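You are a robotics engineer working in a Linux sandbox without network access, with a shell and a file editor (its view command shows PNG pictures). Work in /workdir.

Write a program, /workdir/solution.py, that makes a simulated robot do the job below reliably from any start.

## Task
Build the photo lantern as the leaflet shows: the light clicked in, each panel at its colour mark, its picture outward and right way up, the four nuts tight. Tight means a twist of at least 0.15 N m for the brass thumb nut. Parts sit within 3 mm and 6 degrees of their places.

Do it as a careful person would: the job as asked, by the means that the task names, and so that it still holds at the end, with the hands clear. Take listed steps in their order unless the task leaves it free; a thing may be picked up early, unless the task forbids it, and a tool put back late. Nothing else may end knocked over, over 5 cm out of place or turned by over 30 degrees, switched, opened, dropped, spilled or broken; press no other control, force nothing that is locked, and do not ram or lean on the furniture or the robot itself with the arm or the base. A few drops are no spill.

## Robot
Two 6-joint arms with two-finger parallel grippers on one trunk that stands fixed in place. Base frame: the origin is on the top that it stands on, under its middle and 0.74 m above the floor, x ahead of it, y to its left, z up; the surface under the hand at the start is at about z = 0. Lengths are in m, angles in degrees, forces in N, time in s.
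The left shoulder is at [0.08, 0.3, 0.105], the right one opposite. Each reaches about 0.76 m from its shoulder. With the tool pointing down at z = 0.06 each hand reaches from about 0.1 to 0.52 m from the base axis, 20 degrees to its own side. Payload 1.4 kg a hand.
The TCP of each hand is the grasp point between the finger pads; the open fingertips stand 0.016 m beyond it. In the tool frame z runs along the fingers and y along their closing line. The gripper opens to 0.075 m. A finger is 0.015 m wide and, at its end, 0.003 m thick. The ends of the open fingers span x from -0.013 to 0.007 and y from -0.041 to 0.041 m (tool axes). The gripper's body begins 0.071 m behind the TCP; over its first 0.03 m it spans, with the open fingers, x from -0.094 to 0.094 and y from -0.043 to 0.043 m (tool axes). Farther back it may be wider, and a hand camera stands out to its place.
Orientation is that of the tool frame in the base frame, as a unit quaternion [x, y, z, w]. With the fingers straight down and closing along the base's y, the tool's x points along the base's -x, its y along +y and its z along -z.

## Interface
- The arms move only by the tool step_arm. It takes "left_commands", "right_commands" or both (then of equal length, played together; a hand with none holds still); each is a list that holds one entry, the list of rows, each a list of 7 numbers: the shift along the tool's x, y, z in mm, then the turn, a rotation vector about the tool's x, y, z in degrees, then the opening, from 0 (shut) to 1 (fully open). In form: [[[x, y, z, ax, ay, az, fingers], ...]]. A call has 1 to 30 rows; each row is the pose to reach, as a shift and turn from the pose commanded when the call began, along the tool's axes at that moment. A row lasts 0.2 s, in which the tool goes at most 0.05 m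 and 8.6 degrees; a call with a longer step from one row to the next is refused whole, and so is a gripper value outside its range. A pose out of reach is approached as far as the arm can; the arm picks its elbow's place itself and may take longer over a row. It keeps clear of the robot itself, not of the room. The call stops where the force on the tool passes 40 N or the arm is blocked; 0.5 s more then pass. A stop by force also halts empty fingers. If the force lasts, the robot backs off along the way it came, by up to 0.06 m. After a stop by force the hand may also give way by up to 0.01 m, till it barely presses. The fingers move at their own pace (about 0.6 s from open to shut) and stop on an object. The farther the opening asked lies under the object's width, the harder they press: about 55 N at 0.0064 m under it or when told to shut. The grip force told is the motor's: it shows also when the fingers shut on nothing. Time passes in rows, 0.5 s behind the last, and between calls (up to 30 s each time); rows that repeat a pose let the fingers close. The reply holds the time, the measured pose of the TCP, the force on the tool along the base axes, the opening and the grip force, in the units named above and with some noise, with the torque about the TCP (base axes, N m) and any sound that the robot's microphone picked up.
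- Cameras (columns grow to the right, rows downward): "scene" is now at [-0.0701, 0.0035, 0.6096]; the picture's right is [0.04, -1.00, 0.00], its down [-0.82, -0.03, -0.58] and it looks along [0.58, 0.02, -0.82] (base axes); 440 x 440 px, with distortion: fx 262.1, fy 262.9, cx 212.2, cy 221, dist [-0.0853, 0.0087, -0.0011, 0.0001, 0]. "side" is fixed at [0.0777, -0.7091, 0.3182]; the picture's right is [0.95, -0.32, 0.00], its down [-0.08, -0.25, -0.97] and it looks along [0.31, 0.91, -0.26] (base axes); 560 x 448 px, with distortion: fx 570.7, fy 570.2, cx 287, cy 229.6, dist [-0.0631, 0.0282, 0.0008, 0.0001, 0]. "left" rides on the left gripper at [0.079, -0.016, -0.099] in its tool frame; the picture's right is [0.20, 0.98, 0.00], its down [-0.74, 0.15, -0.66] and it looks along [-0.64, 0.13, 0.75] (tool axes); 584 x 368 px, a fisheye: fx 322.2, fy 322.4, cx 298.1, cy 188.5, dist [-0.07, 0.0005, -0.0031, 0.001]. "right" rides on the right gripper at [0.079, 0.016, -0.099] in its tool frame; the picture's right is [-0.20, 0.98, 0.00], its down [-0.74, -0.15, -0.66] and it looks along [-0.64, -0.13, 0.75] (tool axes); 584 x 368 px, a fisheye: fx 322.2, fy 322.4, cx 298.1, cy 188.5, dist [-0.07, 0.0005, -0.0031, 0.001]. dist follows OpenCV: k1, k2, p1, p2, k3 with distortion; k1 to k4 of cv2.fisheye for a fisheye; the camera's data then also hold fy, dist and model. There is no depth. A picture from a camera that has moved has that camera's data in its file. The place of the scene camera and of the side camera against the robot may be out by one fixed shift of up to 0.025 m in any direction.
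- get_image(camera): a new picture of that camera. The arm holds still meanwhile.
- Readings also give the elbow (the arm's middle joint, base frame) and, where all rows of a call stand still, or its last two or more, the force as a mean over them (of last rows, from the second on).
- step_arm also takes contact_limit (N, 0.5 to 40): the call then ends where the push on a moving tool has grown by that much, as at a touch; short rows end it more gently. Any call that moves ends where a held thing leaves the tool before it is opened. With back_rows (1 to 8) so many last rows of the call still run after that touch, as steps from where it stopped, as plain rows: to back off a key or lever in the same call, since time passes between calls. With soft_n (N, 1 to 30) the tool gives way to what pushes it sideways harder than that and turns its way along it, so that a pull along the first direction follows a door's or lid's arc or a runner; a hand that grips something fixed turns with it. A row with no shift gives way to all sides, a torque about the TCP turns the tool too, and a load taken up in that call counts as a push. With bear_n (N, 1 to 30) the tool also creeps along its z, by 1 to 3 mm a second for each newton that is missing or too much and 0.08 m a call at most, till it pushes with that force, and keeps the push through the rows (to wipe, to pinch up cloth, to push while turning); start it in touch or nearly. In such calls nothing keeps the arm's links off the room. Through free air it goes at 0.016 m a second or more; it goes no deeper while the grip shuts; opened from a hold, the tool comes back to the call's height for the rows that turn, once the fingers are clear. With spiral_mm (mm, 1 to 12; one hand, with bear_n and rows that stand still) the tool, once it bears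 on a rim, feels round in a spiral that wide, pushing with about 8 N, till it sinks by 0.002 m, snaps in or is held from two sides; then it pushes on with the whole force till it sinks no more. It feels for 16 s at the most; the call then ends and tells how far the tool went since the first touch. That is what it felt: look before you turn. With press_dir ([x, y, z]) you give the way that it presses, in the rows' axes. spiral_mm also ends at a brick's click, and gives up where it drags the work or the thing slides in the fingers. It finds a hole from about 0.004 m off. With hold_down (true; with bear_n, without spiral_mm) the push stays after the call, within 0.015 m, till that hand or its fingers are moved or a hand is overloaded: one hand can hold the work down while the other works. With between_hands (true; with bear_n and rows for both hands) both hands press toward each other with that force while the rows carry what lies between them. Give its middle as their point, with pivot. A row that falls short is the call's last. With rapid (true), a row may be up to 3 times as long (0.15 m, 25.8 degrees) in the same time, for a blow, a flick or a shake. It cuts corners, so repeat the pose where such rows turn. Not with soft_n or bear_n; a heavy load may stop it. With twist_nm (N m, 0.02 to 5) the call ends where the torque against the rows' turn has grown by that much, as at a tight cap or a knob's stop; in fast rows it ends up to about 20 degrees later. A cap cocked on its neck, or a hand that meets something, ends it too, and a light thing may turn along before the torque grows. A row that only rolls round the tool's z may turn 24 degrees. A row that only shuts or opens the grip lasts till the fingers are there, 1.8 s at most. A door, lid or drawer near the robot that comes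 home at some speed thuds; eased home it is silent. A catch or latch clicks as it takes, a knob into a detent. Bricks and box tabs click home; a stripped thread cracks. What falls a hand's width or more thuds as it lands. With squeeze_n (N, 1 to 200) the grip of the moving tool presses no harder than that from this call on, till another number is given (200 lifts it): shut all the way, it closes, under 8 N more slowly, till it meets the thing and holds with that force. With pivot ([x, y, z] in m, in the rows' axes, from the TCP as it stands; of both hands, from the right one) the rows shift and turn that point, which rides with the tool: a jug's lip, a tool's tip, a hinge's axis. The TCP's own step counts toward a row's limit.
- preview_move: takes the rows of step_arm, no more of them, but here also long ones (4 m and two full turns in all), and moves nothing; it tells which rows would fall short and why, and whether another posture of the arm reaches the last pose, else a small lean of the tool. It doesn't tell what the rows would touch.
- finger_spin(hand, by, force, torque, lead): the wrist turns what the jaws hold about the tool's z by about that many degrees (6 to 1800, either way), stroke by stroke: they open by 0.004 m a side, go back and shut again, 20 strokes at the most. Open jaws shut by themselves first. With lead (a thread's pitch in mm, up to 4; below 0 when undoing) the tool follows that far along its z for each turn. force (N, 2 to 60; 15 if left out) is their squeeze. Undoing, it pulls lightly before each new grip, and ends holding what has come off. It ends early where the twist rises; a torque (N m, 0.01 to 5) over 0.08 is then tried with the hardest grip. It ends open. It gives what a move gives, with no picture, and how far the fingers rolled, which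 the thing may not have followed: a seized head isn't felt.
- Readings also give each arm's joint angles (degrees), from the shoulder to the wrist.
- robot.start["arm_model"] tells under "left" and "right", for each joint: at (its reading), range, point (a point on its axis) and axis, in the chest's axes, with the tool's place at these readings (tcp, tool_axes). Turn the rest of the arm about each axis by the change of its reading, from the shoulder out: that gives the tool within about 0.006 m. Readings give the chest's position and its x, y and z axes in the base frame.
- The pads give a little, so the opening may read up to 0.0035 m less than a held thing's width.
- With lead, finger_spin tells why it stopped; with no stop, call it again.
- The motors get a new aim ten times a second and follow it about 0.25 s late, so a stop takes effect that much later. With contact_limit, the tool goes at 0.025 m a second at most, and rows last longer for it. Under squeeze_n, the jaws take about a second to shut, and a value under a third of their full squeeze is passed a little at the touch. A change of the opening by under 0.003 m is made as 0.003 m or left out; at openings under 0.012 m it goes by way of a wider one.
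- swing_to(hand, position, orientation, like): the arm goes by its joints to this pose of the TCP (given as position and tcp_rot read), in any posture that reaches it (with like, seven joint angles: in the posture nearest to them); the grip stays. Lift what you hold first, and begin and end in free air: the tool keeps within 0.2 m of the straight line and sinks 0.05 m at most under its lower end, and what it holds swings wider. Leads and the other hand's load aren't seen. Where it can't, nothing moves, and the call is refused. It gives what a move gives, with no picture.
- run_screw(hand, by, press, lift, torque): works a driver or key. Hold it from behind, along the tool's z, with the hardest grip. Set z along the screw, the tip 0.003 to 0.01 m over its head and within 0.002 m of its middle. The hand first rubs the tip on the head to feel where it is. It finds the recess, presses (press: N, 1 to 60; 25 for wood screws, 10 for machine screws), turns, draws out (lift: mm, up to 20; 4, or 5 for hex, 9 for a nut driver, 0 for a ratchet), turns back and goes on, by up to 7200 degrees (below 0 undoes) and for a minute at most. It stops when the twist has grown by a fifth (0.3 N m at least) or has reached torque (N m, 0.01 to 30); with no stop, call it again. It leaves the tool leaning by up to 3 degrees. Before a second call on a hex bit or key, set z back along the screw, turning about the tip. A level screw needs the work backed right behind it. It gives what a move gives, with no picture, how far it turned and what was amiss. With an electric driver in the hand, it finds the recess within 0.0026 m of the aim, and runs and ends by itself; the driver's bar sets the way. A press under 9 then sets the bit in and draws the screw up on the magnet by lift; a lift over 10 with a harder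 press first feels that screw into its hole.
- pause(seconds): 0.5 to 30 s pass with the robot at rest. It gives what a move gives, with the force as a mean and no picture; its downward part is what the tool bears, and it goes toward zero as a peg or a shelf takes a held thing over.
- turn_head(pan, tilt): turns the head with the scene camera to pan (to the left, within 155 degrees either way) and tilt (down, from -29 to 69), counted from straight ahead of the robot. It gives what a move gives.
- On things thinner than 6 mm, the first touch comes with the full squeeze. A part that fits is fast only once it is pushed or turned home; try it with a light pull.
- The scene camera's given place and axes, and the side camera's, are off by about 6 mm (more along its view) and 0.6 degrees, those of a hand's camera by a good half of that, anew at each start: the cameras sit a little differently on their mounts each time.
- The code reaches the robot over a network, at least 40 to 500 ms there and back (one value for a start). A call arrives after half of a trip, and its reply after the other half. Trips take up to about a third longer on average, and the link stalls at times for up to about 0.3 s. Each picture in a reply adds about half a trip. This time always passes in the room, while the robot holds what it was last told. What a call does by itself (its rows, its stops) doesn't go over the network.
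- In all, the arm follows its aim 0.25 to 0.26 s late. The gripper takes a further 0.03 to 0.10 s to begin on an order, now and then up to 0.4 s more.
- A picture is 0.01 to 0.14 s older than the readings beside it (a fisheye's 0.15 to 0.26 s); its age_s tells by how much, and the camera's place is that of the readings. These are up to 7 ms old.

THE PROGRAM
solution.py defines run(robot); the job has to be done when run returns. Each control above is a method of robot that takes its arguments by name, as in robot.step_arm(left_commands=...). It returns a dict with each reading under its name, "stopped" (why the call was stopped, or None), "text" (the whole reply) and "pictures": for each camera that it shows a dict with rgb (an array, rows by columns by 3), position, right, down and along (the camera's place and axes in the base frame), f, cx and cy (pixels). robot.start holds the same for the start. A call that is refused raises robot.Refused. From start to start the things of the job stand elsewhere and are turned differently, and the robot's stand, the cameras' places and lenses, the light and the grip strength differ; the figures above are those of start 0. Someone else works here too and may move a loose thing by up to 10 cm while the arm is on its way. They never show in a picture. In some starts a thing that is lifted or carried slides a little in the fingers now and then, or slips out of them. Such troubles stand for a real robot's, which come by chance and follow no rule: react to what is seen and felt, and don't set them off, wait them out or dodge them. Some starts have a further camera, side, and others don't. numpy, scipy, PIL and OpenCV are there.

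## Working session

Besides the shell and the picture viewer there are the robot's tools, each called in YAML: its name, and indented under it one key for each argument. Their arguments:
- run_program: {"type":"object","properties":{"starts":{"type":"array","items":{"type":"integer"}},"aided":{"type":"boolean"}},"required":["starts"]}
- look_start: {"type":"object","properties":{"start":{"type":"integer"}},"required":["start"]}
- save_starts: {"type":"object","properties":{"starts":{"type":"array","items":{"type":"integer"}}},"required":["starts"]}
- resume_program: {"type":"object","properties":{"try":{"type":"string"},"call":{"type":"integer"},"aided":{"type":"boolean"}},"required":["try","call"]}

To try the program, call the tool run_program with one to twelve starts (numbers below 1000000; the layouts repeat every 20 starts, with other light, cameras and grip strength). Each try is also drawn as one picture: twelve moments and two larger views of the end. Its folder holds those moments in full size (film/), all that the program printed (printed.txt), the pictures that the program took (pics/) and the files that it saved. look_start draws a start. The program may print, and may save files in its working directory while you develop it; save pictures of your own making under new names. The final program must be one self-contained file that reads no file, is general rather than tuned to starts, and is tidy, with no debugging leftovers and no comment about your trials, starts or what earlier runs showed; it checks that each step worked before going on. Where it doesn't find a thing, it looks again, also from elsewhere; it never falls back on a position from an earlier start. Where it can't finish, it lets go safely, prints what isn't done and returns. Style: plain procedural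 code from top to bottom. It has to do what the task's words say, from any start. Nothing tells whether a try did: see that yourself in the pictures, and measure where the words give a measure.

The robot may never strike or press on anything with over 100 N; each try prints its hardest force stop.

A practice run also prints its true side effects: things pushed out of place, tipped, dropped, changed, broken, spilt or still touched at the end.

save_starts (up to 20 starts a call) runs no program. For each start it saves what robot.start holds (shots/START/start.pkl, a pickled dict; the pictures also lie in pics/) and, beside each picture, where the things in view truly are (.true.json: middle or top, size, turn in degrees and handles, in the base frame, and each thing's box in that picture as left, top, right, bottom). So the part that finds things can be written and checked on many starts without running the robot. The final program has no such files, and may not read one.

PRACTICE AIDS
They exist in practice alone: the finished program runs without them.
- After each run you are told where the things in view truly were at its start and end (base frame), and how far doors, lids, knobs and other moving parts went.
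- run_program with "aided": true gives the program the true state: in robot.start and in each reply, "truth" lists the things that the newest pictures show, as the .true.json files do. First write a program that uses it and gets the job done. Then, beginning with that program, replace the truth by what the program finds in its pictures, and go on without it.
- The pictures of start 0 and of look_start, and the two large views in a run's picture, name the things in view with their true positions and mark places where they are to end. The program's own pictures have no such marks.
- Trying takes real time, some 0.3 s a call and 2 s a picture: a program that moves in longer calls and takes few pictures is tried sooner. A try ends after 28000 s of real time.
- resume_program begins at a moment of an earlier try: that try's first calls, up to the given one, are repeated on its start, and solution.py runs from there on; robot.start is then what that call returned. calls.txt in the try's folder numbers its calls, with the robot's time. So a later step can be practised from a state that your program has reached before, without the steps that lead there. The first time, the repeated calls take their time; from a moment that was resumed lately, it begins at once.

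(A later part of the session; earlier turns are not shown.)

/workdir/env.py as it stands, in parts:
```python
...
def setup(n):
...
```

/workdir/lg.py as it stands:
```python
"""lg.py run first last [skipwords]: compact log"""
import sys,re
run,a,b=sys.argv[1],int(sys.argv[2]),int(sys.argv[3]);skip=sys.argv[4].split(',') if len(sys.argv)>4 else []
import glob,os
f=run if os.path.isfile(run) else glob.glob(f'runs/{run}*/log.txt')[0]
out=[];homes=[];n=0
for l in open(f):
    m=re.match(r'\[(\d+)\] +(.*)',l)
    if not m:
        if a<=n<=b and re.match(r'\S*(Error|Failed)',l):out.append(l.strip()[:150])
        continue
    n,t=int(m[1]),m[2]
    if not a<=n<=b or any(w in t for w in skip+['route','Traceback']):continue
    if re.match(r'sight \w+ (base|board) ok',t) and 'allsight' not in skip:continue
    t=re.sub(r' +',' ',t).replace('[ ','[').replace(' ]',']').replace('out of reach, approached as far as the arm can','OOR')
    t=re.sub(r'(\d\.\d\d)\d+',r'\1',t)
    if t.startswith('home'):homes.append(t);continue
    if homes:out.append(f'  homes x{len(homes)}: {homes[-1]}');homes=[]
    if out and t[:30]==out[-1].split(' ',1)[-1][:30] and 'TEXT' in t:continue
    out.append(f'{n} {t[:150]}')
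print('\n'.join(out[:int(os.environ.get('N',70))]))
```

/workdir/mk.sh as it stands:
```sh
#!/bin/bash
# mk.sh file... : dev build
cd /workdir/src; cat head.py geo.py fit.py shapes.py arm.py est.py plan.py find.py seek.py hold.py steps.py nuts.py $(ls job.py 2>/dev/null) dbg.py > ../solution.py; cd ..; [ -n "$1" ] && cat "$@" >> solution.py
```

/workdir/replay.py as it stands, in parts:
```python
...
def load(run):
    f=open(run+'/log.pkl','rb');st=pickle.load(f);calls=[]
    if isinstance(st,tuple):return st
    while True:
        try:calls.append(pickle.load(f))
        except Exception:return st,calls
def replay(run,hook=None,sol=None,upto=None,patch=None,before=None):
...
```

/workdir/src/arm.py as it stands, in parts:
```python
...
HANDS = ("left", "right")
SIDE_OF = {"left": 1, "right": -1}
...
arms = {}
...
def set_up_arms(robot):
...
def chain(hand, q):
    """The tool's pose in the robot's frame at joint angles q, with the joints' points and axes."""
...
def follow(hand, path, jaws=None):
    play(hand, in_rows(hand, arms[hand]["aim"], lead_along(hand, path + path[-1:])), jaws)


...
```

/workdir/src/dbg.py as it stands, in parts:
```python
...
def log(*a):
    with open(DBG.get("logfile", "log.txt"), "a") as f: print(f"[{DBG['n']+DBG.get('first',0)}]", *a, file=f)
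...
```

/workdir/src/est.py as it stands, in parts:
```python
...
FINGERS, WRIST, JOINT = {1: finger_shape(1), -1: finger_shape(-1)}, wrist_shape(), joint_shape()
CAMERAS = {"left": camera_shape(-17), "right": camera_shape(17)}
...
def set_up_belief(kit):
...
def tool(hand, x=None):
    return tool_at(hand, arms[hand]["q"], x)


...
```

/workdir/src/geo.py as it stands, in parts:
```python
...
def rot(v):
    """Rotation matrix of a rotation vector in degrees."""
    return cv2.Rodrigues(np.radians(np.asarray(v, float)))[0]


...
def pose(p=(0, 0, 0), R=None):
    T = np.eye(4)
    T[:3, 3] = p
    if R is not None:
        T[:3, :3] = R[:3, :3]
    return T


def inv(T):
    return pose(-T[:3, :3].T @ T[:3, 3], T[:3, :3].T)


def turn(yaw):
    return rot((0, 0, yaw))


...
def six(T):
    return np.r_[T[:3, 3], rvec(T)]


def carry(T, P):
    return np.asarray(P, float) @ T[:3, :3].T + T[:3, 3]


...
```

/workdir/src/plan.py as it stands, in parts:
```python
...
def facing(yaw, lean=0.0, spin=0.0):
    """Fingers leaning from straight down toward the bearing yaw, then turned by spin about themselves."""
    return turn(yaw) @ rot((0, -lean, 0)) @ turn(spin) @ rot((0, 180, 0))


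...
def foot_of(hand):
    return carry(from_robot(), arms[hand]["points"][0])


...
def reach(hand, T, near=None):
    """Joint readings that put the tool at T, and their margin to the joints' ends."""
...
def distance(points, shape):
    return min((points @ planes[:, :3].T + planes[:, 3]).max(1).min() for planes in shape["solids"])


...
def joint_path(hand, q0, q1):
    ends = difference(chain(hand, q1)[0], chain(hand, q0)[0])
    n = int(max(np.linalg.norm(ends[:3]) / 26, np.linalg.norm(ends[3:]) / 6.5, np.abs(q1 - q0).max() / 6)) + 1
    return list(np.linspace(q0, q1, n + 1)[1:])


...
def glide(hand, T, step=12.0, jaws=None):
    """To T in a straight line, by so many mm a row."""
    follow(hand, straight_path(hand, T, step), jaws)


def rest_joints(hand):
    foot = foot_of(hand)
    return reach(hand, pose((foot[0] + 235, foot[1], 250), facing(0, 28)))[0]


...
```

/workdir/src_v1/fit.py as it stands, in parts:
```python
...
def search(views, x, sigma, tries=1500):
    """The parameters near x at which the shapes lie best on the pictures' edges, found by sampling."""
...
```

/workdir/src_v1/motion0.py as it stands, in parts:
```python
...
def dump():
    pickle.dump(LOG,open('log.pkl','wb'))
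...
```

```bash
cd /workdir; for s in 1 2; do grep -B8 TypeError runs/017_start$s/log.txt | tail -9 | cut -c1-160; done;  N=30 python3 lg.py 017_start1 100 130 sight,retake,watch,CHECKP,survey,scene; N=30 python3 lg.py 017_start2 205 230 sight,retake,watch,CHECKP,survey,scene;  N=20 python3 lg.py 017_start5 371 388 retake,CHECKP,scene; N=20 python3 lg.py 017_start0 497 510 retake,CHECKP,scene
```

```text
    if not lower(name, on_base(goal)):
           ~~~~~^^^^^^^^^^^^^^^^^^^^^
  File "solution.py", line 1776, in lower
    wiggle(name, lifted(T, max(off_goal(name, T)[2] - 5, -3)), 1.5 + stuck, 1.0 + stuck)
    ~~~~~~^^^^^^^^^^^^^^^^^^^^^^^^^^^^^^^^^^^^^^^^^^^^^^^^^^^^^^^^^^^^^^^^^^^^^^^^^^^^^^
  File "solution.py", line 1761, in wiggle
    shake = pose(r * np.array(size) * (np.cos(a), np.sin(a), 0), turn(r * spin * np.sin(0.7 * a)))
                 ~~~~~~~~~~~~~~~~~~~^~~~~~~~~~~~~~~~~~~~~~~~~~~
TypeError: can't multiply sequence by non-int of type 'numpy.float64'
    if not lower(name, on_base(goal)):
           ~~~~~^^^^^^^^^^^^^^^^^^^^^
  File "solution.py", line 1776, in lower
    wiggle(name, lifted(T, max(off_goal(name, T)[2] - 5, -3)), 1.5 + stuck, 1.0 + stuck)
    ~~~~~~^^^^^^^^^^^^^^^^^^^^^^^^^^^^^^^^^^^^^^^^^^^^^^^^^^^^^^^^^^^^^^^^^^^^^^^^^^^^^^
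  File "solution.py", line 1761, in wiggle
    shake = pose(r * np.array(size) * (np.cos(a), np.sin(a), 0), turn(r * spin * np.sin(0.7 * a)))
                 ~~~~~~~~~~~~~~~~~~~^~~~~~~~~~~~~~~~~~~~~~~~~~~
TypeError: can't multiply sequence by non-int of type 'numpy.float64'
105 arrived [-0.94 -1.17 -0.37 0.02 -0.18 -0.02]
106 held at [-1.44 -1.25 6.92] gap 19.40 [0.01 0. -0.01]
  homes x3: home 2 [-0.35 -0.59] z 4.5
119 sank [-0.04 -0.11 -9.68] [-1.4 0.6 -2.]
120 lower 62.31 [-0.27 -0.26 59.65 -0.2 -0.22 0.09] [1.5 -2.4 1.1] 0
121 lower 27.65 [-0.55 -0.85 23.89 -0.23 -0.21 0.01] [1. -1.5 0.4] 0
122 lower 0 [0.04 -0.57 0.07 -0.36 -0.35 0.15] [1. 0.9 -0.3] 0
128 PLACED post 0 0.84 [0.42 0.05 -0.08 0.13 -0.12 0.55]
128 grip post 3 1.0 left fingers [0.37 0. -0.93] [-4.66 0. 70.2]
205 touch down [0.06 0.24 -0.91 0.01 -0.07 0.21] [0. -0.4 3.3]
209 held at [-2.52 -0.82 7.72] gap 2.1 [0. -0.12 -0.1]
  homes x3: home 2 [0.16 0.15 -0.05 0.15] z 4.0
221 sank [-0.14 -0.71 -4.12] [1.2 1.5 1.2]
222 pushed [-0.57 0.94 -0.08 0.09 -0.25 0.08] [0.3 0.6 0.4]
223 second 0 8.13 [-0.59 -0.09 -8.27 -0.04 -0.2 0.14] [-0.7 -1.5 -1.7]
227 lower 48.22 [0.82 0.16 46.32 -0.07 -0.16 -0.07] [-0.3 0.8 0.1] 0
228 lower 14.31 [1.35 0.25 12.66 0.18 -0.23 -0.12] [0.1 1.2 -0.3] 0
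TypeError: can't multiply sequence by non-int of type 'numpy.float64'
374 survey light [[-166.99 326.24 0. 1.06]
374 survey nut [[-132.85 -209.01 0. 1.76]
374 watch right ['nut 2'] [-337.17 114.48 14. 150.]
377 sight r nut 2 BAD 0.30 15 z2=2.7 [5.5 -2.4 -0.7 0. -0. 0.]
377 sight r nut 2 BAD 0.42 26 z2=1.1 [3.3 -2.6 0.6 0. 0. -0.]
377 sight r nut 2 ok 0.51 30 z2=1.1 [0.5 1.7 0.4 8.9 0.1 0.]
377 sight r nut 2 BAD 0.39 24 z2=0.8 [-0.2 -0.3 3.4 3.2 0. -0.]
377 sight r nut 2 BAD 0.28 17 z2=2.4 [-0.2 -6. 1.3 -3.1 0. -0.]
377 sight r nut 2 BAD 0.28 17 z2=0.4 [0. -2. -0.6 -3.9 -0. -0.]
377 sight r nut 2 BAD 0.42 25 z2=1.8 [-0.6 -2.9 -4.6 -2.7 0. -0.]
377 sight r nut 2 ok 0.77 47 z2=5.9 [0.7 -3.3 -3.2 -20.8 -0.1 0.]
377 sight r nut 2 ok 0.77 47 z2=2.3 [0.6 -1.2 -4.4 8.9 -0.1 -0.]
377 sight r nut 2 BAD 0.27 16 z2=1.2 [0. 3.6 -0.2 6.3 -0. -0.]
377 sight r nut 2 BAD 0.33 19 z2=2.0 [0.1 1.3 -2.5 12.3 0. 0.]
377 sight r nut 2 BAD 0.35 19 z2=0.6 [0.1 1.7 -2.6 -0.4 -0. -0.]
377 sight r nut 2 BAD 0.35 19 z2=2.5 [0. 1.3 1.2 -15. -0.1 0.]
377 sight r nut 2 BAD 0.30 17 z2=1.9 [-0.3 3. 4.3 -4.2 -0. -0.]
377 sight r nut 2 BAD 0.32 18 z2=2.0 [3.1 0.2 3.1 -6.1 -0. 4.7]
377 sight r nut 2 BAD 0.36 21 z2=4.5 [2.4 -6. 3.3 -9.2 0. 7.]
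377 sight r nut 2 BAD 0.40 17 z2=4.2 [0.2 -2.3 -0.8 -15.1 -0.1 11.5]
500 survey nut [[-64.32 -282.81 0. 2.61]
500 watch right ['nut 1'] [-385.17 -46.37 42. 150.]
503 sight r nut 1 ok 0.95 54 z2=1.0 [-1.8 1. 0.8 0.1 0. 0.]
503 sight r nut 1 BAD 0.44 27 z2=2.4 [-4.2 -3.9 0.2 0. 0. 0.]
503 sight r nut 1 BAD 0.31 19 z2=2.9 [0.2 1.3 -3.8 13.4 -0. -0.]
503 sight r nut 1 BAD 0.45 27 z2=1.1 [0.1 2.7 -2.8 -2.4 0. 0.]
503 sight r nut 1 BAD 0.33 18 z2=4.1 [-0.1 0.8 -1.4 -19.9 0. -0.]
503 sight r nut 1 BAD 0.33 16 z2=0.8 [-0.4 2.1 -0.7 -5.6 -0. 0.]
503 sight r nut 1 BAD 0.43 20 z2=0.2 [-0.2 1.3 -0.4 -1.4 -0. 0.]
503 sight r nut 1 BAD 0.42 20 z2=2.5 [-0.2 0.3 -0.4 15.7 -0. -0.]
503 sight r nut 1 BAD 0.30 16 z2=1.0 [-0.4 -0.9 0.5 9.2 0. 0.]
503 sight r nut 1 BAD 0.31 18 z2=2.7 [0.1 3.7 5.5 -2.6 0. -0.]
503 sight r nut 1 BAD 0.45 27 z2=4.1 [0.2 -2.6 -1.9 18. 0.1 0.]
503 sight r nut 1 BAD 0.34 21 z2=1.5 [0.6 -1.1 -1.9 -4.9 -0. 0.]
503 sight r nut 1 BAD 0.38 24 z2=1.7 [-0.7 -1.8 -4.8 -4.7 0. -0.]
503 sight r nut 1 BAD 0.36 23 z2=1.9 [-0.3 0.7 -3.6 10.9 0.1 0.]
503 sight r nut 1 BAD 0.33 20 z2=0.4 [-1.5 -0.3 -1.5 -0.8 0. 0.6]
503 sight r nut 1 BAD 0.31 18 z2=1.6 [-1.4 -4.5 -1.7 0. -0. -0.]
503 sight r nut 1 BAD 0.25 14 z2=1.3 [-1.4 -0.7 -1. -5. -0. 3.8]
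503 sight r nut 1 BAD 0.35 17 z2=0.5 [-1.5 -0.1 -2.1 -2.5 -0. 1.9]
```

```bash
cd /workdir; sed -i "s|glob.glob(f'runs/{run}\*/log.txt')\[0\]|sorted(glob.glob(f'runs/{run}*/log.txt'),key=len)[0]|" lg.py; N=30 python3 lg.py 017_start1 110 130 sight,retake,watch,CHECKP,survey,scene; grep -E "^\[(37[7-9]|38[0-1])\]" runs/017_start5/log.txt | grep -v sight | cut -c1-250; grep -E "^\[(50[3-9])\]" runs/017_start0/log.txt | grep -v sight | cut -c1-250; N=60 python3 lg.py 017_start15 198 350 sight,retake,watch,CHECKP,survey,scene
```

```text
110 arrived [1.27 0.1 0.27 -0.24 -0.18 -0.26]
111 held at [-3.19 0.11 7.42] gap 19.3 [0.21 -0. 0.2]
  homes x4: home 3 [0.55 0.44] z 2.8
123 sank [0.27 0.25 -4.62] [-0.5 0.2 0.2]
124 lower 67.37 [0.03 -0.28 67.08 -0.55 -0.11 -0.04] [0.2 -0.9 0.4] 0
125 lower 35.07 [0.64 -0.73 35.21 -0.53 -0.07 -0.04] [0.7 -1.6 -0.8] 0
TypeError: can't multiply sequence by non-int of type 'numpy.float64'
[377]    inspect nut 2 [0.   0.   0.51 0.   0.   0.   0.   0.77 0.77 0.   0.   0.   0.   0.   0.   0.   0.   0.   0.   0.   0.   0.   0.   0.   0.   0.  ]
[377] grip nut 2 1.0 right fingers [ 0.52 -0.08 -0.85] [-8.67 -0.   16.2 ]
[377]    route right [0, 1, 5] 0
[378]    TEXT ["right hand out of reach, approached as far as the arm can: row 10 (row 10: the arm would meet the robot's body; short by 0.002 m and 6.0 degrees)"]
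[379]    took up aim [ 0.05 -0.03  0.02 -0.07  0.01  0.03]
[379] FAILED the right arm was stopped: out of reach
[379]    route right [0, 5] 0
[503]    inspect nut 1 [0.95 0.   0.   0.   0.   0.   0.   0.   0.   0.   0.   0.   0.   0.   0.   0.   0.   0.   0.   0.   0.   0.   0.   0.   0.   0.  ]
[503] grip nut 1 1.0 right fingers [ 0.39  0.1  -0.91] [-4.74 -1.15 20.04]
[503]    route right [0, 5] 0
[507]    TEXT ["right hand out of reach, approached as far as the arm can: row 3 (row 3: the arm would meet the robot's body; short by 0.004 m and 0.0 degrees)"]
[508]    took up aim [-0.01 -0.1   0.05 -0.06  0.02  0.09]
[508] FAILED the right arm was stopped: out of reach
[508]    route right [0, 6] 0
198 PLACED roof 0.85 [-0.12 -0.08 -0.52 0.04 0.05 -0.]
204 inspect nut 0 [0.91 0. 0. 0. 0. 0. 0. 0. 0. 0. 0. 0. 0. 0. 0. 0.52 0.5 0. 0. 0. 0. 0. 0. 0. 0. 0.]
204 grip nut 0 1.0 right fingers [0.41 0.42 -0.81] [-4.26 -4.27 18.89]
212 arrived [-0.31 -0.96 0.84 -0.05 0.07 -0.28]
213 held at [-2.6 -0.16 6.29] gap 20.29 [-0.1 -0.1 -0.]
  homes x5: home 4 [-0.43 0.23] z 2.9
228 sank [-0.41 -0.79 -0.26] [-1. 0.3 0.6]
  homes x4: home 3 [-0.3 -0.52] z 3.3
237 sank [-0.91 -0.12 -0.61] [-2.6 -1.5 -0.2]
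  homes x5: home 4 [-0.63 -0.35] z 2.2
247 sank [-0.25 -0.55 -0.26] [-0.4 -1. 0.7]
  homes x4: home 3 [0.45 0.69] z 1.3
256 sank [0.2 0.4 -0.2] [0.4 0. 2.5]
  homes x4: home 3 [0.33 0.06] z 4.7
265 sank [-0.81 -0.27 -0.41] [-0.5 -0.7 1.7]
266 FAILED the nut 0 didn't go onto its rod
  homes x4: home 3 [0.28 0.49] z 4.3
279 sank [-0.78 0.44 -0.42] [-0.7 -0.1 2.3]
  homes x4: home 3 [0.18 -0.08] z 4.5
288 sank [-0.52 0.33 -0.39] [-1.5 -0.4 2.3]
  homes x3: home 2 [0.58 -0.47] z 5.4
296 sank [1.26 0.93 -0.79] [-1.6 -1.6 0.7]
  homes x6: home 5 [-0.35 0.31] z 3.1
307 sank [-0.38 0.47 -0.36] [-0.6 -0.6 2.6]
  homes x4: home 3 [-0.24 0.56] z 3.8
316 sank [-0.15 0.36 -0.38] [-1. -1.1 1.5]
317 FAILED the nut 0 didn't go onto its rod
  homes x7: home 6 [0.63 0.27] z 4.8
333 sank [-1.69 -0.22 -0.79] [0.6 -0.4 2.8]
  homes x3: home 2 [-0.53 0.05] z 2.9
341 sank [-1.66 -1.23 -3.48] [-1.3 -2. 1.4]
347 PLACED nut 0 0.86 [-0.2 -0.54 1.22 -0.22 0.01 0.01]
```

```bash
cd /workdir; cat sv.py; grep -E "^\[(21[3-9]|22[0-8])\]" runs/017_start15/log.txt | cut -c1-150 | grep -v route
```

```text
"""sv.py run word first last [zoom] [cols]: draws the sightings of things whose name holds word between calls first..last"""
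import sys
from replay import *
import dev,cv2
run,word,a,b=sys.argv[1],sys.argv[2],int(sys.argv[3]),int(sys.argv[4])
size=int(sys.argv[5]) if len(sys.argv)>5 else 480
cols=int(sys.argv[6]) if len(sys.argv)>6 else 3
ims=[]
def hook(g,pic,name,view,z,good):
    if word in name and a<=pic.get('n',0)<=b:
        _,shape,place,bl=view;T=place(z);E=g['visible_pieces'](pic,shape,T,bl)
        if not len(E):return
        uv,n,tr=g['find_edges'](pic,E,T,2);p=g['project'](pic,g['carry'](T,E[:,:3]));ok=(abs(((uv-p)*n).sum(1))<.9)&(tr>.15)
        c=(p.min(0)+p.max(0))/2;r=max((p.max(0)-p.min(0)).max()/2+12,25);zz=size/2/r
        raw=dev.draw(pic,[],zz,(c[0]-r,c[1]-r,c[0]+r,c[1]+r))
        im=dev.draw(pic,[(E[ok],T,(0,255,0)),(E[~ok],T,(0,0,255))],zz,(c[0]-r,c[1]-r,c[0]+r,c[1]+r))
        cv2.putText(im,f"{pic['n']} {pic['hand']} {name} {'ok' if good else 'BAD'} {ok.mean():.2f}",(4,16),0,.5,(255,255,0),1)
        if os.environ.get('RAW'):ims.append(raw)
        ims.append(im)
try:replay(run,hook,upto=b+1)
except Exception as e:print('ERR',repr(e))
dev.tile(ims,cols);print(len(ims))
[213]    held at [-2.6  -0.16  6.29] gap 20.299999999999997 [-0.1 -0.1 -0. ]
[215]    watch left ['nut 0', 'base', 'roof'] [ -30.86 -101.25   66.    240.  ]
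[217]    retake 1.2095888278742706
[219]    sight r board ok 1.00 28 z2=0.4 [ 0.1 -0.  -0.1 -0.   0.  -0.1]
[219]    sight l board ok 0.80 28 z2=1.5 [-1.1  0.2 -0.3  0.1  0.1 -0.1]
[219]    sight l base ok 0.73 27 z2=0.1 [ 0.   0.2  0.1 -0.   0.  -0. ]
[219]    sight rl roof ok 0.80 151 z2=4.6 [-0.2  0.4  0.5 -0.   0.   0. ]
[219]    sight rl nut 0 ok 0.75 67 z2=1.2 [-1.5 -1.1  1.1  0.2  0.3 -0.4]
[219]    sight rl nut 0 ok 0.80 69 z2=0.7 [-1.6 -1.1  1.1  0.1  0.3 -0.3]
[220]    home 0 [-0.81  0.01] z 2.6
[222]    retake 1.3485057552761723
[224]    sight l board ok 0.81 29 z2=0.1 [-0.1  0.   0.  -0.   0.  -0. ]
[224]    sight l base ok 0.73 27 z2=0.1 [ 0.1  0.2  0.  -0.   0.   0. ]
[224]    sight rl nut 0 ok 0.80 70 z2=0.8 [-1.  -0.8  0.4 -0.1 -0.   0.1]
[224]    sight rl nut 0 ok 0.79 69 z2=0.5 [-1.2 -0.9  0.4 -0.1 -0.   0.1]
[224]    home 1 [ 0.76 -0.82] z 6.3
[225]    home 2 [-1.85 -1.25] z 0.8
[226]    home 3 [ 0.8  -0.59] z 4.0
[227]    home 4 [-0.43  0.23] z 2.9
[228]    sank [-0.41 -0.79 -0.26] [-1.   0.3  0.6]
```

```bash
cd /workdir; export OMP_NUM_THREADS=1; RAW=1 timeout 500 python3 sv.py runs/017_start15 "nut" 224 224 400 4
```

```text
4
```

View /workdir/view/a.png

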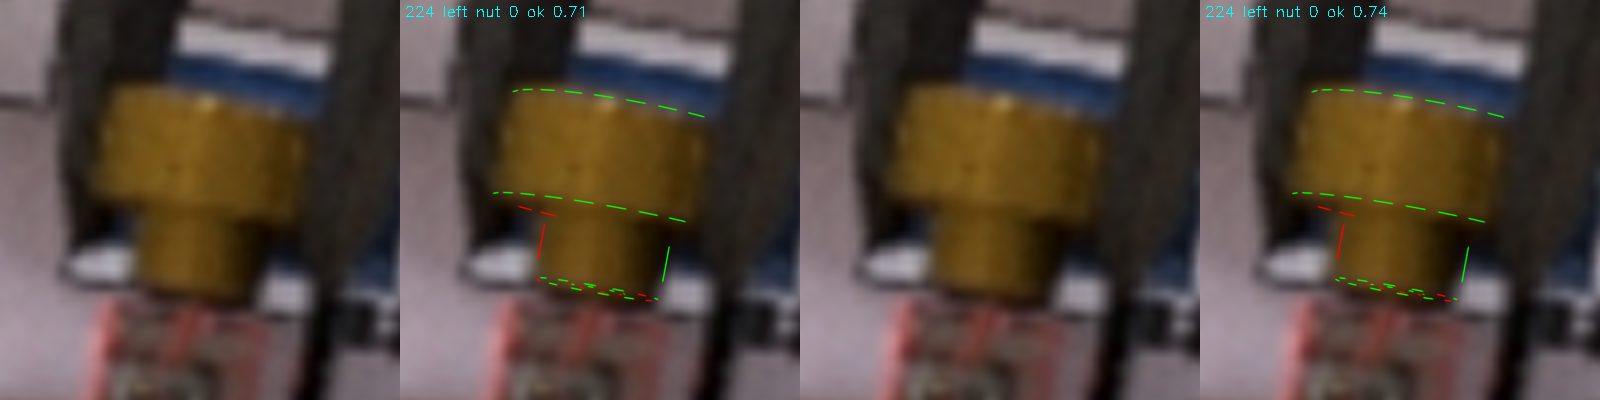

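```bash
cd /workdir; cat > src/exp11.py <<'E'
def main(robot):
    set_up_arms(robot); set_up_belief(pose((333,0,0)))
    rng=np.random.default_rng(1); out=[]
    for hand in HANDS:
        now = tool(hand)
        glide(hand, pose(now[:3, 3] + (-6, 0, 45), rot((0, -12, 0)) @ now[:3, :3]), 20)
        follow(hand, joint_path(hand, arms[hand]["goal"], rest_joints(hand)))
    n=0
    while n<500:
        hand=HANDS[n%2]; f=foot_of(hand)
        b=rng.uniform(-100,60)*SIDE_OF[hand]; r=rng.uniform(70,300); z=rng.uniform(12,150)
        p=f*(1,1,0)+turn(b)@(r,0,z)
        T=pose(p,facing(b+rng.uniform(-90,90),rng.uniform(-35,56)))
        q,m=reach(hand,T)
        if m<1: continue
        P,pts,_=chain(hand,q)
        if min(np.linalg.norm((x-pts[0])[:2]) for x in (pts[4],pts[5],P[:3,3],carry(P,(-44,0,-80))))>135 and rng.random()>.1: continue
        n+=1
        path=np.linspace(arms[hand]['aim'],q,11)[1:]
        back=inv(chain(hand,arms[hand]['aim'])[0])
        rows=[list(six(back@chain(hand,x)[0]))+[rng.choice([.4,1.]) if 0 else .5] for x in path]
        try: t=robot.preview_move(**{hand+'_commands':[rows]})['text']
        except robot.Refused as e: t='REF '+str(e)
        out.append((hand,path,t))
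    pickle.dump(out,open('prev.pkl','wb'))
E
./mk.sh src/exp11.py
```

```text
(no output)
```

run_program:
  starts: [3]
  aided: true

```text
start 3: the program ran to its end; ended at 79 s after 504 calls; force stops 0; side effects: none; picture: runs/018_start3/film.png
truly, at the start (base frame, m): lantern post middle [0.407, 0.18, 0.056], turned -90.0 degrees; red lantern panel middle [0.375, -0.23, 0.054], turned -90.0 degrees; lantern post middle [0.345, 0.18, 0.056], turned -90.0 degrees; yellow lantern panel middle [0.309, -0.122, 0.054], turned -90.0 degrees; lantern post middle [0.407, 0.25, 0.056], turned -90.0 degrees; green lantern panel middle [0.309, -0.23, 0.054], turned -90.0 degrees; lantern post middle [0.345, 0.25, 0.056], turned -90.0 degrees; blue lantern panel middle [0.375, -0.122, 0.054], turned -90.0 degrees; lantern roof middle [0.207, 0.263, 0.028], turned -124.0 degrees; lantern puck light middle [0.41, 0.069, 0.023], turned -14.0 degrees; brass thumb nut middle [0.144, -0.063, 0.009], turned 151.0 degrees; brass thumb nut middle [0.236, -0.096, 0.019], turned -47.0 degrees; brass thumb nut middle [0.157, -0.208, 0.009], turned -19.0 degrees; brass thumb nut middle [0.217, -0.254, 0.019], turned -90.0 degrees; photo lantern leaflet middle [0.564, -0.048, 0.133], turned -91.0 degrees; lantern base middle [0.283, 0.03, 0.068], turned -90.0 degrees
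truly, at the end (base frame, m): lantern post middle [0.407, 0.18, 0.056], turned -90.0 degrees; red lantern panel middle [0.375, -0.23, 0.054], turned -90.0 degrees; lantern post middle [0.345, 0.18, 0.056], turned -90.0 degrees; yellow lantern panel middle [0.309, -0.122, 0.054], turned -90.0 degrees; lantern post middle [0.407, 0.25, 0.056], turned -90.0 degrees; green lantern panel middle [0.309, -0.23, 0.054], turned -90.0 degrees; lantern post middle [0.345, 0.25, 0.056], turned -90.0 degrees; blue lantern panel middle [0.375, -0.122, 0.054], turned -90.0 degrees; lantern roof middle [0.207, 0.263, 0.028], turned -124.0 degrees; lantern puck light middle [0.41, 0.069, 0.023], turned -14.0 degrees; brass thumb nut middle [0.144, -0.063, 0.009], turned 151.0 degrees; brass thumb nut middle [0.236, -0.096, 0.019], turned -47.0 degrees; brass thumb nut middle [0.157, -0.208, 0.009], turned -19.0 degrees; brass thumb nut middle [0.217, -0.254, 0.019], turned -90.0 degrees; orange club t-shirt middle [0.265, -0.584, 0.033], its own corners (two of the hem, then the upper outer ends) [[0.199, -0.587, 0.002], [0.256, -0.589, 0.001], [0.293, -0.683, 0.001], [0.208, -0.506, 0.006]], the middle of its top edge [0.347, -0.59, 0.002], 20% lying open; lantern base middle [0.283, 0.03, 0.068], turned -90.0 degrees
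```

```bash
cd /workdir; export OMP_NUM_THREADS=1; cat > t31.py <<'E'
from env import *
import re,collections
out=pickle.load(open('runs/018_start3/prev.pkl','rb'))
print(collections.Counter(re.sub(r'[\d.]+','N',t)[:160] for _,_,t in out).most_common(6))
st=setup(3)
for h in HANDS: print(arms[h]['points'].round(0).tolist(),arms[h]['limits'].tolist())
print([t for _,_,t in out if 'body' in t][0])
E
python3 t31.py
```

```text
[('every row is in reach', 244), ("left hand would fall short: row N, N (row N: the arm would meet the robot's body; short by N m and N degrees; no clear posture reaches the last pose from here)", 33), ("left hand would fall short: row N (row N: the arm would meet the robot's body; short by N m and N degrees; no clear posture reaches the last pose from here; it ", 33), ("right hand would fall short: row N (row N: the arm would meet the robot's body; short by N m and N degrees; no clear posture reaches the last pose from here; it", 27), ("right hand would fall short: row N, N (row N: the arm would meet the robot's body; short by N m and N degrees; no clear posture reaches the last pose from here)", 27), ("left hand would fall short: row N, N, N (row N: the arm would meet the robot's body; short by N m and N degrees; no clear posture reaches the last pose from her", 23)]
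[[60.0, 300.0, 64.0], [80.0, 300.0, 105.0], [192.0, 299.0, 344.0], [444.0, 297.0, 357.0], [481.0, 297.0, 282.0], [440.0, 297.0, 248.0]] [[-148.0, 173.0], [-88.0, 118.0], [2.0, 175.0], [-88.0, 88.0], [2.0, 178.0], [-118.0, 118.0]]
[[60.0, -300.0, 64.0], [80.0, -300.0, 105.0], [195.0, -299.0, 343.0], [446.0, -298.0, 362.0], [484.0, -297.0, 287.0], [443.0, -297.0, 253.0]] [[-148.0, 173.0], [-88.0, 118.0], [2.0, 175.0], [-88.0, 88.0], [2.0, 178.0], [-118.0, 118.0]]
left hand would fall short: row 9, 10 (row 9: the arm would meet the robot's body; short by 0.006 m and 1.0 degrees; another posture of the arm reaches the last pose)
```

```bash
cd /workdir; export OMP_NUM_THREADS=1; cat > t31.py <<'E'
from env import *
import re,collections
out=pickle.load(open('runs/018_start3/prev.pkl','rb'))
st=setup(3)
data=[]
for hand,path,t in out:
    m=re.search(r'\(row (\d+): ([^;]*); short by ([\d.]+) m and ([\d.]+)',t)
    if not m: data+=[(hand,q,0,0) for q in path[-2:]]; continue
    k=int(m[1])-1
    if 'body' not in m[2]: continue
    data.append((hand,path[k],1,float(m[3])*1000))
    if k: data.append((hand,path[k-1],0,0))
print(len(data),sum(d[2] for d in data), collections.Counter(re.search(r'\(row \d+: ([^;]*)',t)[1] for _,_,t in out if '(row' in t))
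def seg(P,a,b):
    t=np.clip((P-a)@(b-a)/((b-a)@(b-a)),0,1);return np.linalg.norm(P-a-t[:,None]*(b-a),axis=1)
F=[]
for hand,q,y,s in data:
    T,p,_=chain(hand,q)
    mov={'fing':carry(T,[(0,s*22,z) for s in(1,-1) for z in (14,0)]+[(-30,0,-30)]),'grip':carry(T,[(x,y,-70) for x in (-80,-44,-8) for y in (-25,25)]),
         'j6':carry(T,[(-44,0,z) for z in (-100,-130,-160)]),'cam':carry(T,[(85,17*-SIDE_OF[hand],-113),(40,0,-113)]),'j5':p[4:5],'j4':p[3:4]}
    fix={'foot':(p[0]*(1,1,0),p[0]),'sh':(p[0],p[1]),'up':(p[1],p[2])}
    F.append({(a,b):seg(P,*S).min() for a,P in mov.items() for b,S in fix.items()})
Y=np.array([d[2] for d in data]);keys=list(F[0]);X=np.array([[f[k] for k in keys] for f in F])
thr=np.percentile(X[Y==0],.3,axis=0)
for k,t,x in zip(keys,thr,X.T): print(k,round(t),'pos caught',(x[Y==1]<t).sum())
left=(Y==1)&~(X<thr).any(1);print('left',left.sum(),'margins',np.sort((X-thr).min(1)[left]).round())
pickle.dump((data,keys,X,Y),open('/tmp/self.pkl','wb'))
E
python3 t31.py
```

```text
1000 256 Counter({"the arm would meet the robot's body": 256})
('fing', 'foot') 69 pos caught 8
('fing', 'sh') 61 pos caught 21
('fing', 'up') 61 pos caught 21
('grip', 'foot') 99 pos caught 17
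('grip', 'sh') 70 pos caught 31
('grip', 'up') 70 pos caught 31
('j6', 'foot') 145 pos caught 12
('j6', 'sh') 106 pos caught 10
('j6', 'up') 106 pos caught 10
('cam', 'foot') 91 pos caught 19
('cam', 'sh') 63 pos caught 49
('cam', 'up') 54 pos caught 76
('j5', 'foot') 183 pos caught 1
('j5', 'sh') 147 pos caught 2
('j5', 'up') 147 pos caught 2
('j4', 'foot') 200 pos caught 1
('j4', 'sh') 156 pos caught 1
('j4', 'up') 145 pos caught 1
left 112 margins [ 0.  0.  0.  0.  0.  1.  1.  1.  1.  1.  1.  1.  1.  2.  2.  2.  2.  2.  2.  2.  2.  2.  3.  3.  3.  3.  3.  3.  3.  3.  4.  4.  4.  4.  4.  4.  4.  4.  4.  4.  4.  5.  5.  5.  5.  6.  6.  6.  6.  6.  6.  6.  6.  6.
  6.  7.  7.  7.  7.  7.  7.  7.  7.  7.  7.  8.  8.  8.  8.  8.  8.  9.  9.  9.  9.  9. 10. 10. 11. 11. 11. 11. 11. 11. 12. 12. 12. 13. 13. 14. 14. 14. 15. 15. 17. 18. 19. 19. 19. 21. 25. 26. 28. 30. 31. 31. 32. 48.
 51. 76. 92. 96.]
```

```bash
cd /workdir; export OMP_NUM_THREADS=1; cat > t32.py <<'E'
from env import *
st=setup(3)
data,_,_,Y=pickle.load(open('/tmp/self.pkl','rb'))
F=[]
for hand,q,y,s in data:
    T,p,_=chain(hand,q)
    mov={'cam':[(CAMERAS[hand],T)],'wrist':[(WRIST,T)],'fing':[(FINGERS[s],T@pose((0,s*19,0))) for s in (1,-1)]}
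    fix={'foot':np.linspace(p[0]*(1,1,0),p[0],5),'sh':p[1:2],'up':np.linspace(p[1],p[2],18),'pole':np.linspace((0,0,0),(0,0,300),16)}
    def dd(P,sh,T): 
        L=carry(inv(T),P);d=distance(L,sh)
        return np.linalg.norm(L[:,None]-sh['points'][None],axis=2).min() if d>15 else d
    F.append({(a,b):min(dd(P,sh,T) for sh,T in S) for a,S in mov.items() for b,P in fix.items()})
keys=list(F[0]);X=np.array([[f[k] for k in keys] for f in F])
thr=np.percentile(X[Y==0],.5,axis=0)
for k,t,x in zip(keys,thr,X.T): print(k,round(t),'pos caught',(x[Y==1]<t).sum())
left=(Y==1)&~(X<thr).any(1);M=(X-thr).min(1);print('left',left.sum(),'margins',np.sort(M[left]).round())
for i in np.nonzero(left&(M>14))[0]:
    h,q=data[i][:2];print(h,q.round(),chain(h,q)[0][:3,3].round(),round(data[i][3]),keys[(X[i]-thr).argmin()],round(M[i]))
print('free within 10',((Y==0)&(M<10)).sum(),'20',((Y==0)&(M<20)).sum(),(Y==0).sum())
print(len(WRIST['points']),len(CAMERAS['left']['points']),len(FINGERS[1]['points']))
E
python3 t32.py; grep -n "def add_solid" -A22 src/fit.py
```

```text
('cam', 'foot') 67 pos caught 20
('cam', 'sh') 41 pos caught 42
('cam', 'up') 31 pos caught 62
('cam', 'pole') 74 pos caught 2
('wrist', 'foot') 81 pos caught 25
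('wrist', 'sh') 53 pos caught 46
('wrist', 'up') 53 pos caught 50
('wrist', 'pole') 43 pos caught 5
('fing', 'foot') 70 pos caught 25
('fing', 'sh') 51 pos caught 65
('fing', 'up') 51 pos caught 65
('fing', 'pole') 45 pos caught 5
left 92 margins [ 0.  0.  0.  0.  1.  1.  1.  1.  1.  1.  1.  1.  2.  2.  2.  2.  2.  2.  2.  2.  2.  3.  3.  3.  3.  3.  3.  3.  3.  3.  3.  3.  3.  3.  3.  3.  3.  3.  3.  4.  4.  4.  4.  4.  4.  4.  4.  4.  5.  5.  5.  5.  5.  6.
  6.  6.  6.  6.  6.  7.  7.  7.  7.  7.  8.  8.  8.  8.  9.  9.  9.  9. 10. 10. 10. 11. 11. 11. 12. 12. 13. 14. 14. 15. 17. 17. 19. 22. 24. 26. 27. 29.]
right [ 95. -23. 138.  62.  93. -35.] [  82. -156.   60.] 5 ('cam', 'sh') 29
right [ 61. -14. 137.  71.  73.  47.] [  45. -166.   67.] 34 ('fing', 'sh') 26
right [102. -18. 142.  60. 100. -47.] [  93. -160.   40.] 21 ('wrist', 'foot') 27
right [-62. -32. 158.  15.  68. -25.] [ 208. -482.   24.] 16 ('cam', 'foot') 15
left [ 93. -19. 137.  67.  94. -35.] [ 92. 179.  60.] 25 ('fing', 'up') 24
left [ 87.  12. 132.  67. 105. -23.] [127. 189.  24.] 11 ('wrist', 'pole') 17
left [ 84. -32. 144.  64.  87. -67.] [104. 172.  52.] 23 ('wrist', 'up') 17
left [ 86.   2. 130.  71. 103. -21.] [123. 182.  53.] 9 ('cam', 'up') 22
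left [109.  -5. 126.  81. 103. -22.] [ 73. 175.  92.] 17 ('wrist', 'pole') 19
free within 10 166 20 346 744
839 300 463
42:def add_solid(shape, corners):
43-    corners = np.array(corners, float)
44-    hull = ConvexHull(corners)
45-    shape["solids"].append(hull.equations[np.unique(hull.equations.round(4), axis=0, return_index=True)[1]])
46-    points = [corners[hull.vertices]]
47-    for a, b in {tuple(sorted(face[[k - 1, k]])) for face in hull.simplices for k in range(3)}:
48-        length = np.linalg.norm(corners[a] - corners[b])
49-        if length < 160:
50-            points.append(np.linspace(corners[a], corners[b], int(length / 5) + 2))
51-    points = np.vstack(points)
52-    points = points[np.unique((points / 4).round(), axis=0, return_index=True)[1]]
53-    shape["points"] = np.vstack([shape["points"], corners[hull.vertices], points])
54-    shape["centre"] = (shape["points"].min(0) + shape["points"].max(0)) / 2
55-    shape["radius"] = np.linalg.norm(shape["points"] - shape["centre"], axis=1).max()
56-
57-
58-def add_block(shape, corners, z0, z1):
59-    add_solid(shape, [(*c, z) for c in corners for z in (z0, z1)])
60-
61-
62-def add_barrel(shape, x, y, z0, z1, r, tint=ANY, thin=False):
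63-    """An upright cylinder; a thin one is measured by both its sides at once."""
64-    shape["barrels"].append((x, y, z0, z1, r, tint, thin))
```

```bash
cd /workdir; export OMP_NUM_THREADS=1; cat > t33.py <<'E'
from env import *
from scipy.optimize import minimize
st=setup(3)
data,_,_,Y=pickle.load(open('/tmp/self.pkl','rb'))
Ts=[];Ps=[];S=[]
for hand,q,y,s in data:
    T,p,_=chain(hand,q);Ts.append(T);Ps.append(p);S.append(SIDE_OF[hand])
Ts=np.array(Ts);Ps=np.array(Ps);S=np.array(S)
def seg(P,a,b):
    d=(b-a)[:,None];t=np.clip(((P-a[:,None])*d).sum(2)/(d*d).sum(2),0,1);return np.linalg.norm(P-a[:,None]-t[...,None]*d,axis=2)
def model(x):
    sp=x[8:].reshape(-1,4);c=sp[None,:,:3]*np.c_[np.ones(len(S)),S,np.ones(len(S))][:,None]
    P=np.einsum('nij,nkj->nki',Ts[:,:3,:3],c)+Ts[:,None,:3,3]
    up=Ps[:,2]-Ps[:,1];o=np.zeros_like(up)
    D=np.stack([seg(P,Ps[:,1]+up*x[5]/100,Ps[:,2])-x[0],seg(P,Ps[:,0]*(1,1,0),Ps[:,0]*(1,1,0)+(0,0,x[4]))-x[1],np.linalg.norm(P-Ps[:,1][:,None],axis=2)-x[2],seg(P,o+(x[6],0,0),o+(x[6],0,600))-x[3]],2)-sp[None,:,3:]
    return D.reshape(len(S),-1)
def loss(x):
    D=model(x);d=-3*np.log(np.exp(-D/3).sum(1));return np.logaddexp(0,np.where(Y,d,-d)/3).sum()+((x-x0)**2).sum()/800
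for sp in ([(85,-17,-113,25),(-44,0,-90,45),(-5,0,-5,22),(-30,0,-45,35)],[(85,-17,-113,25),(-44,0,-90,45),(-5,0,-5,22),(-30,0,-45,35),(-44,0,-160,45),(30,0,-113,15)]):
    x0=np.r_[35,60,55,45,64,0,0,0,np.ravel(sp)].astype(float)
    x=minimize(loss,x0,method='L-BFGS-B').x;D=model(x);d=D.min(1)
    print(x[:8].round(),x[8:].reshape(-1,4).round().tolist());print('miss',np.sort(d[(Y==1)&(d>0)]).round(),'false',np.sort(d[(Y==0)&(d<0)]).round(),np.bincount(D[Y==1].argmin(1)%4))
E
python3 t33.py
```

```text
[ 52.  71.  57.   1.  61. -11.  33.   0.] [[80.0, -19.0, -113.0, 8.0], [-36.0, -0.0, -87.0, 34.0], [-9.0, -40.0, -32.0, 10.0], [-61.0, 17.0, -35.0, 61.0]]
miss [ 0.  0.  1.  1.  2.  2.  2.  2.  2.  2.  2.  2.  3.  3.  3.  3.  3.  3.  4.  4.  4.  4.  5.  5.  5.  5.  5.  6.  6.  6.  7.  7. 10. 10. 10. 17. 18. 18. 18. 19. 21. 21. 22. 23.] false [-46. -12.  -9.  -6.  -6.  -5.  -5.  -5.  -5.  -3.  -3.  -3.  -2.  -2.  -2.  -2.  -2.  -2.  -1.  -1.  -1.  -1.  -1.  -1.  -1.  -1.  -0.  -0.  -0.] [160   6  85   5]
[ 41.  76.  50.  21.  67.   6. -14.   0.] [[84.0, -18.0, -103.0, 11.0], [-37.0, 0.0, -93.0, 41.0], [-7.0, -39.0, -26.0, 15.0], [-32.0, 34.0, -29.0, 37.0], [-66.0, -8.0, -175.0, 66.0], [29.0, -4.0, -114.0, 11.0]]
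miss [ 0.  0.  0.  0.  0.  0.  0.  1.  1.  1.  1.  1.  1.  1.  1.  2.  2.  2.  2.  2.  2.  2.  3.  3.  3.  4.  4.  4.  4.  4.  4.  4.  4.  5.  5.  5.  6.  6.  6.  6.  6.  7.  7.  7.  8.  9. 10. 15. 16. 19. 23. 29.] false [-13. -13. -12.  -8.  -8.  -6.  -6.  -6.  -6.  -5.  -4.  -4.  -3.  -3.  -3.  -3.  -3.  -3.  -2.  -2.  -2.  -2.  -2.  -1.  -1.  -1.  -1.  -0.  -0.  -0.] [ 61  76 109  10]
```

```bash
cd /workdir; python3 - <<'E'
import replay, numpy as np
st,calls=replay.load('runs/017_start2')
for i in (226,227,228):
    k,kw,r=calls[i]
    print(i+1,k,[kk for kk in kw],r['right_position'],r['right_contact_force'],r['left_contact_force'],r['right_ft_torque'],[ (o['name'],o['centre'],o.get('yaw'),o.get('tilt')) for o in r.get('truth',[]) if 'blue' in o['name']])
import cv2
im=cv2.imread('runs/017_start2/film.png')[600:]
cv2.imwrite('view/a.png',im)
E
ls runs/017_start2/pics | tail -4
```

```text
227 step_arm ['right_commands'] [0.3225, 0.1347, 0.156] [-0.3, 0.8, 0.1] [-0.1, 0.0, 0.4] [-0.03, 0.0, 0.01] [('blue lantern panel', [0.334, 0.126, 0.117], -180.0, 0)]
228 step_arm ['right_commands'] [0.321, 0.1363, 0.1223] [0.1, 1.2, -0.3] [-0.5, -0.4, 0.0] [0.0, -0.02, 0.01] [('blue lantern panel', [0.333, 0.125, 0.083], -180.0, 0)]
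229 step_arm ['right_commands'] [0.32, 0.1368, 0.1121] [0.3, -0.4, 1.0] [-0.1, -0.4, 0.2] [-0.02, 0.09, -0.02] [('blue lantern panel', [0.333, 0.125, 0.073], -180.0, 1)]
259_right.json
259_right.png
260_left.json
260_left.png
```

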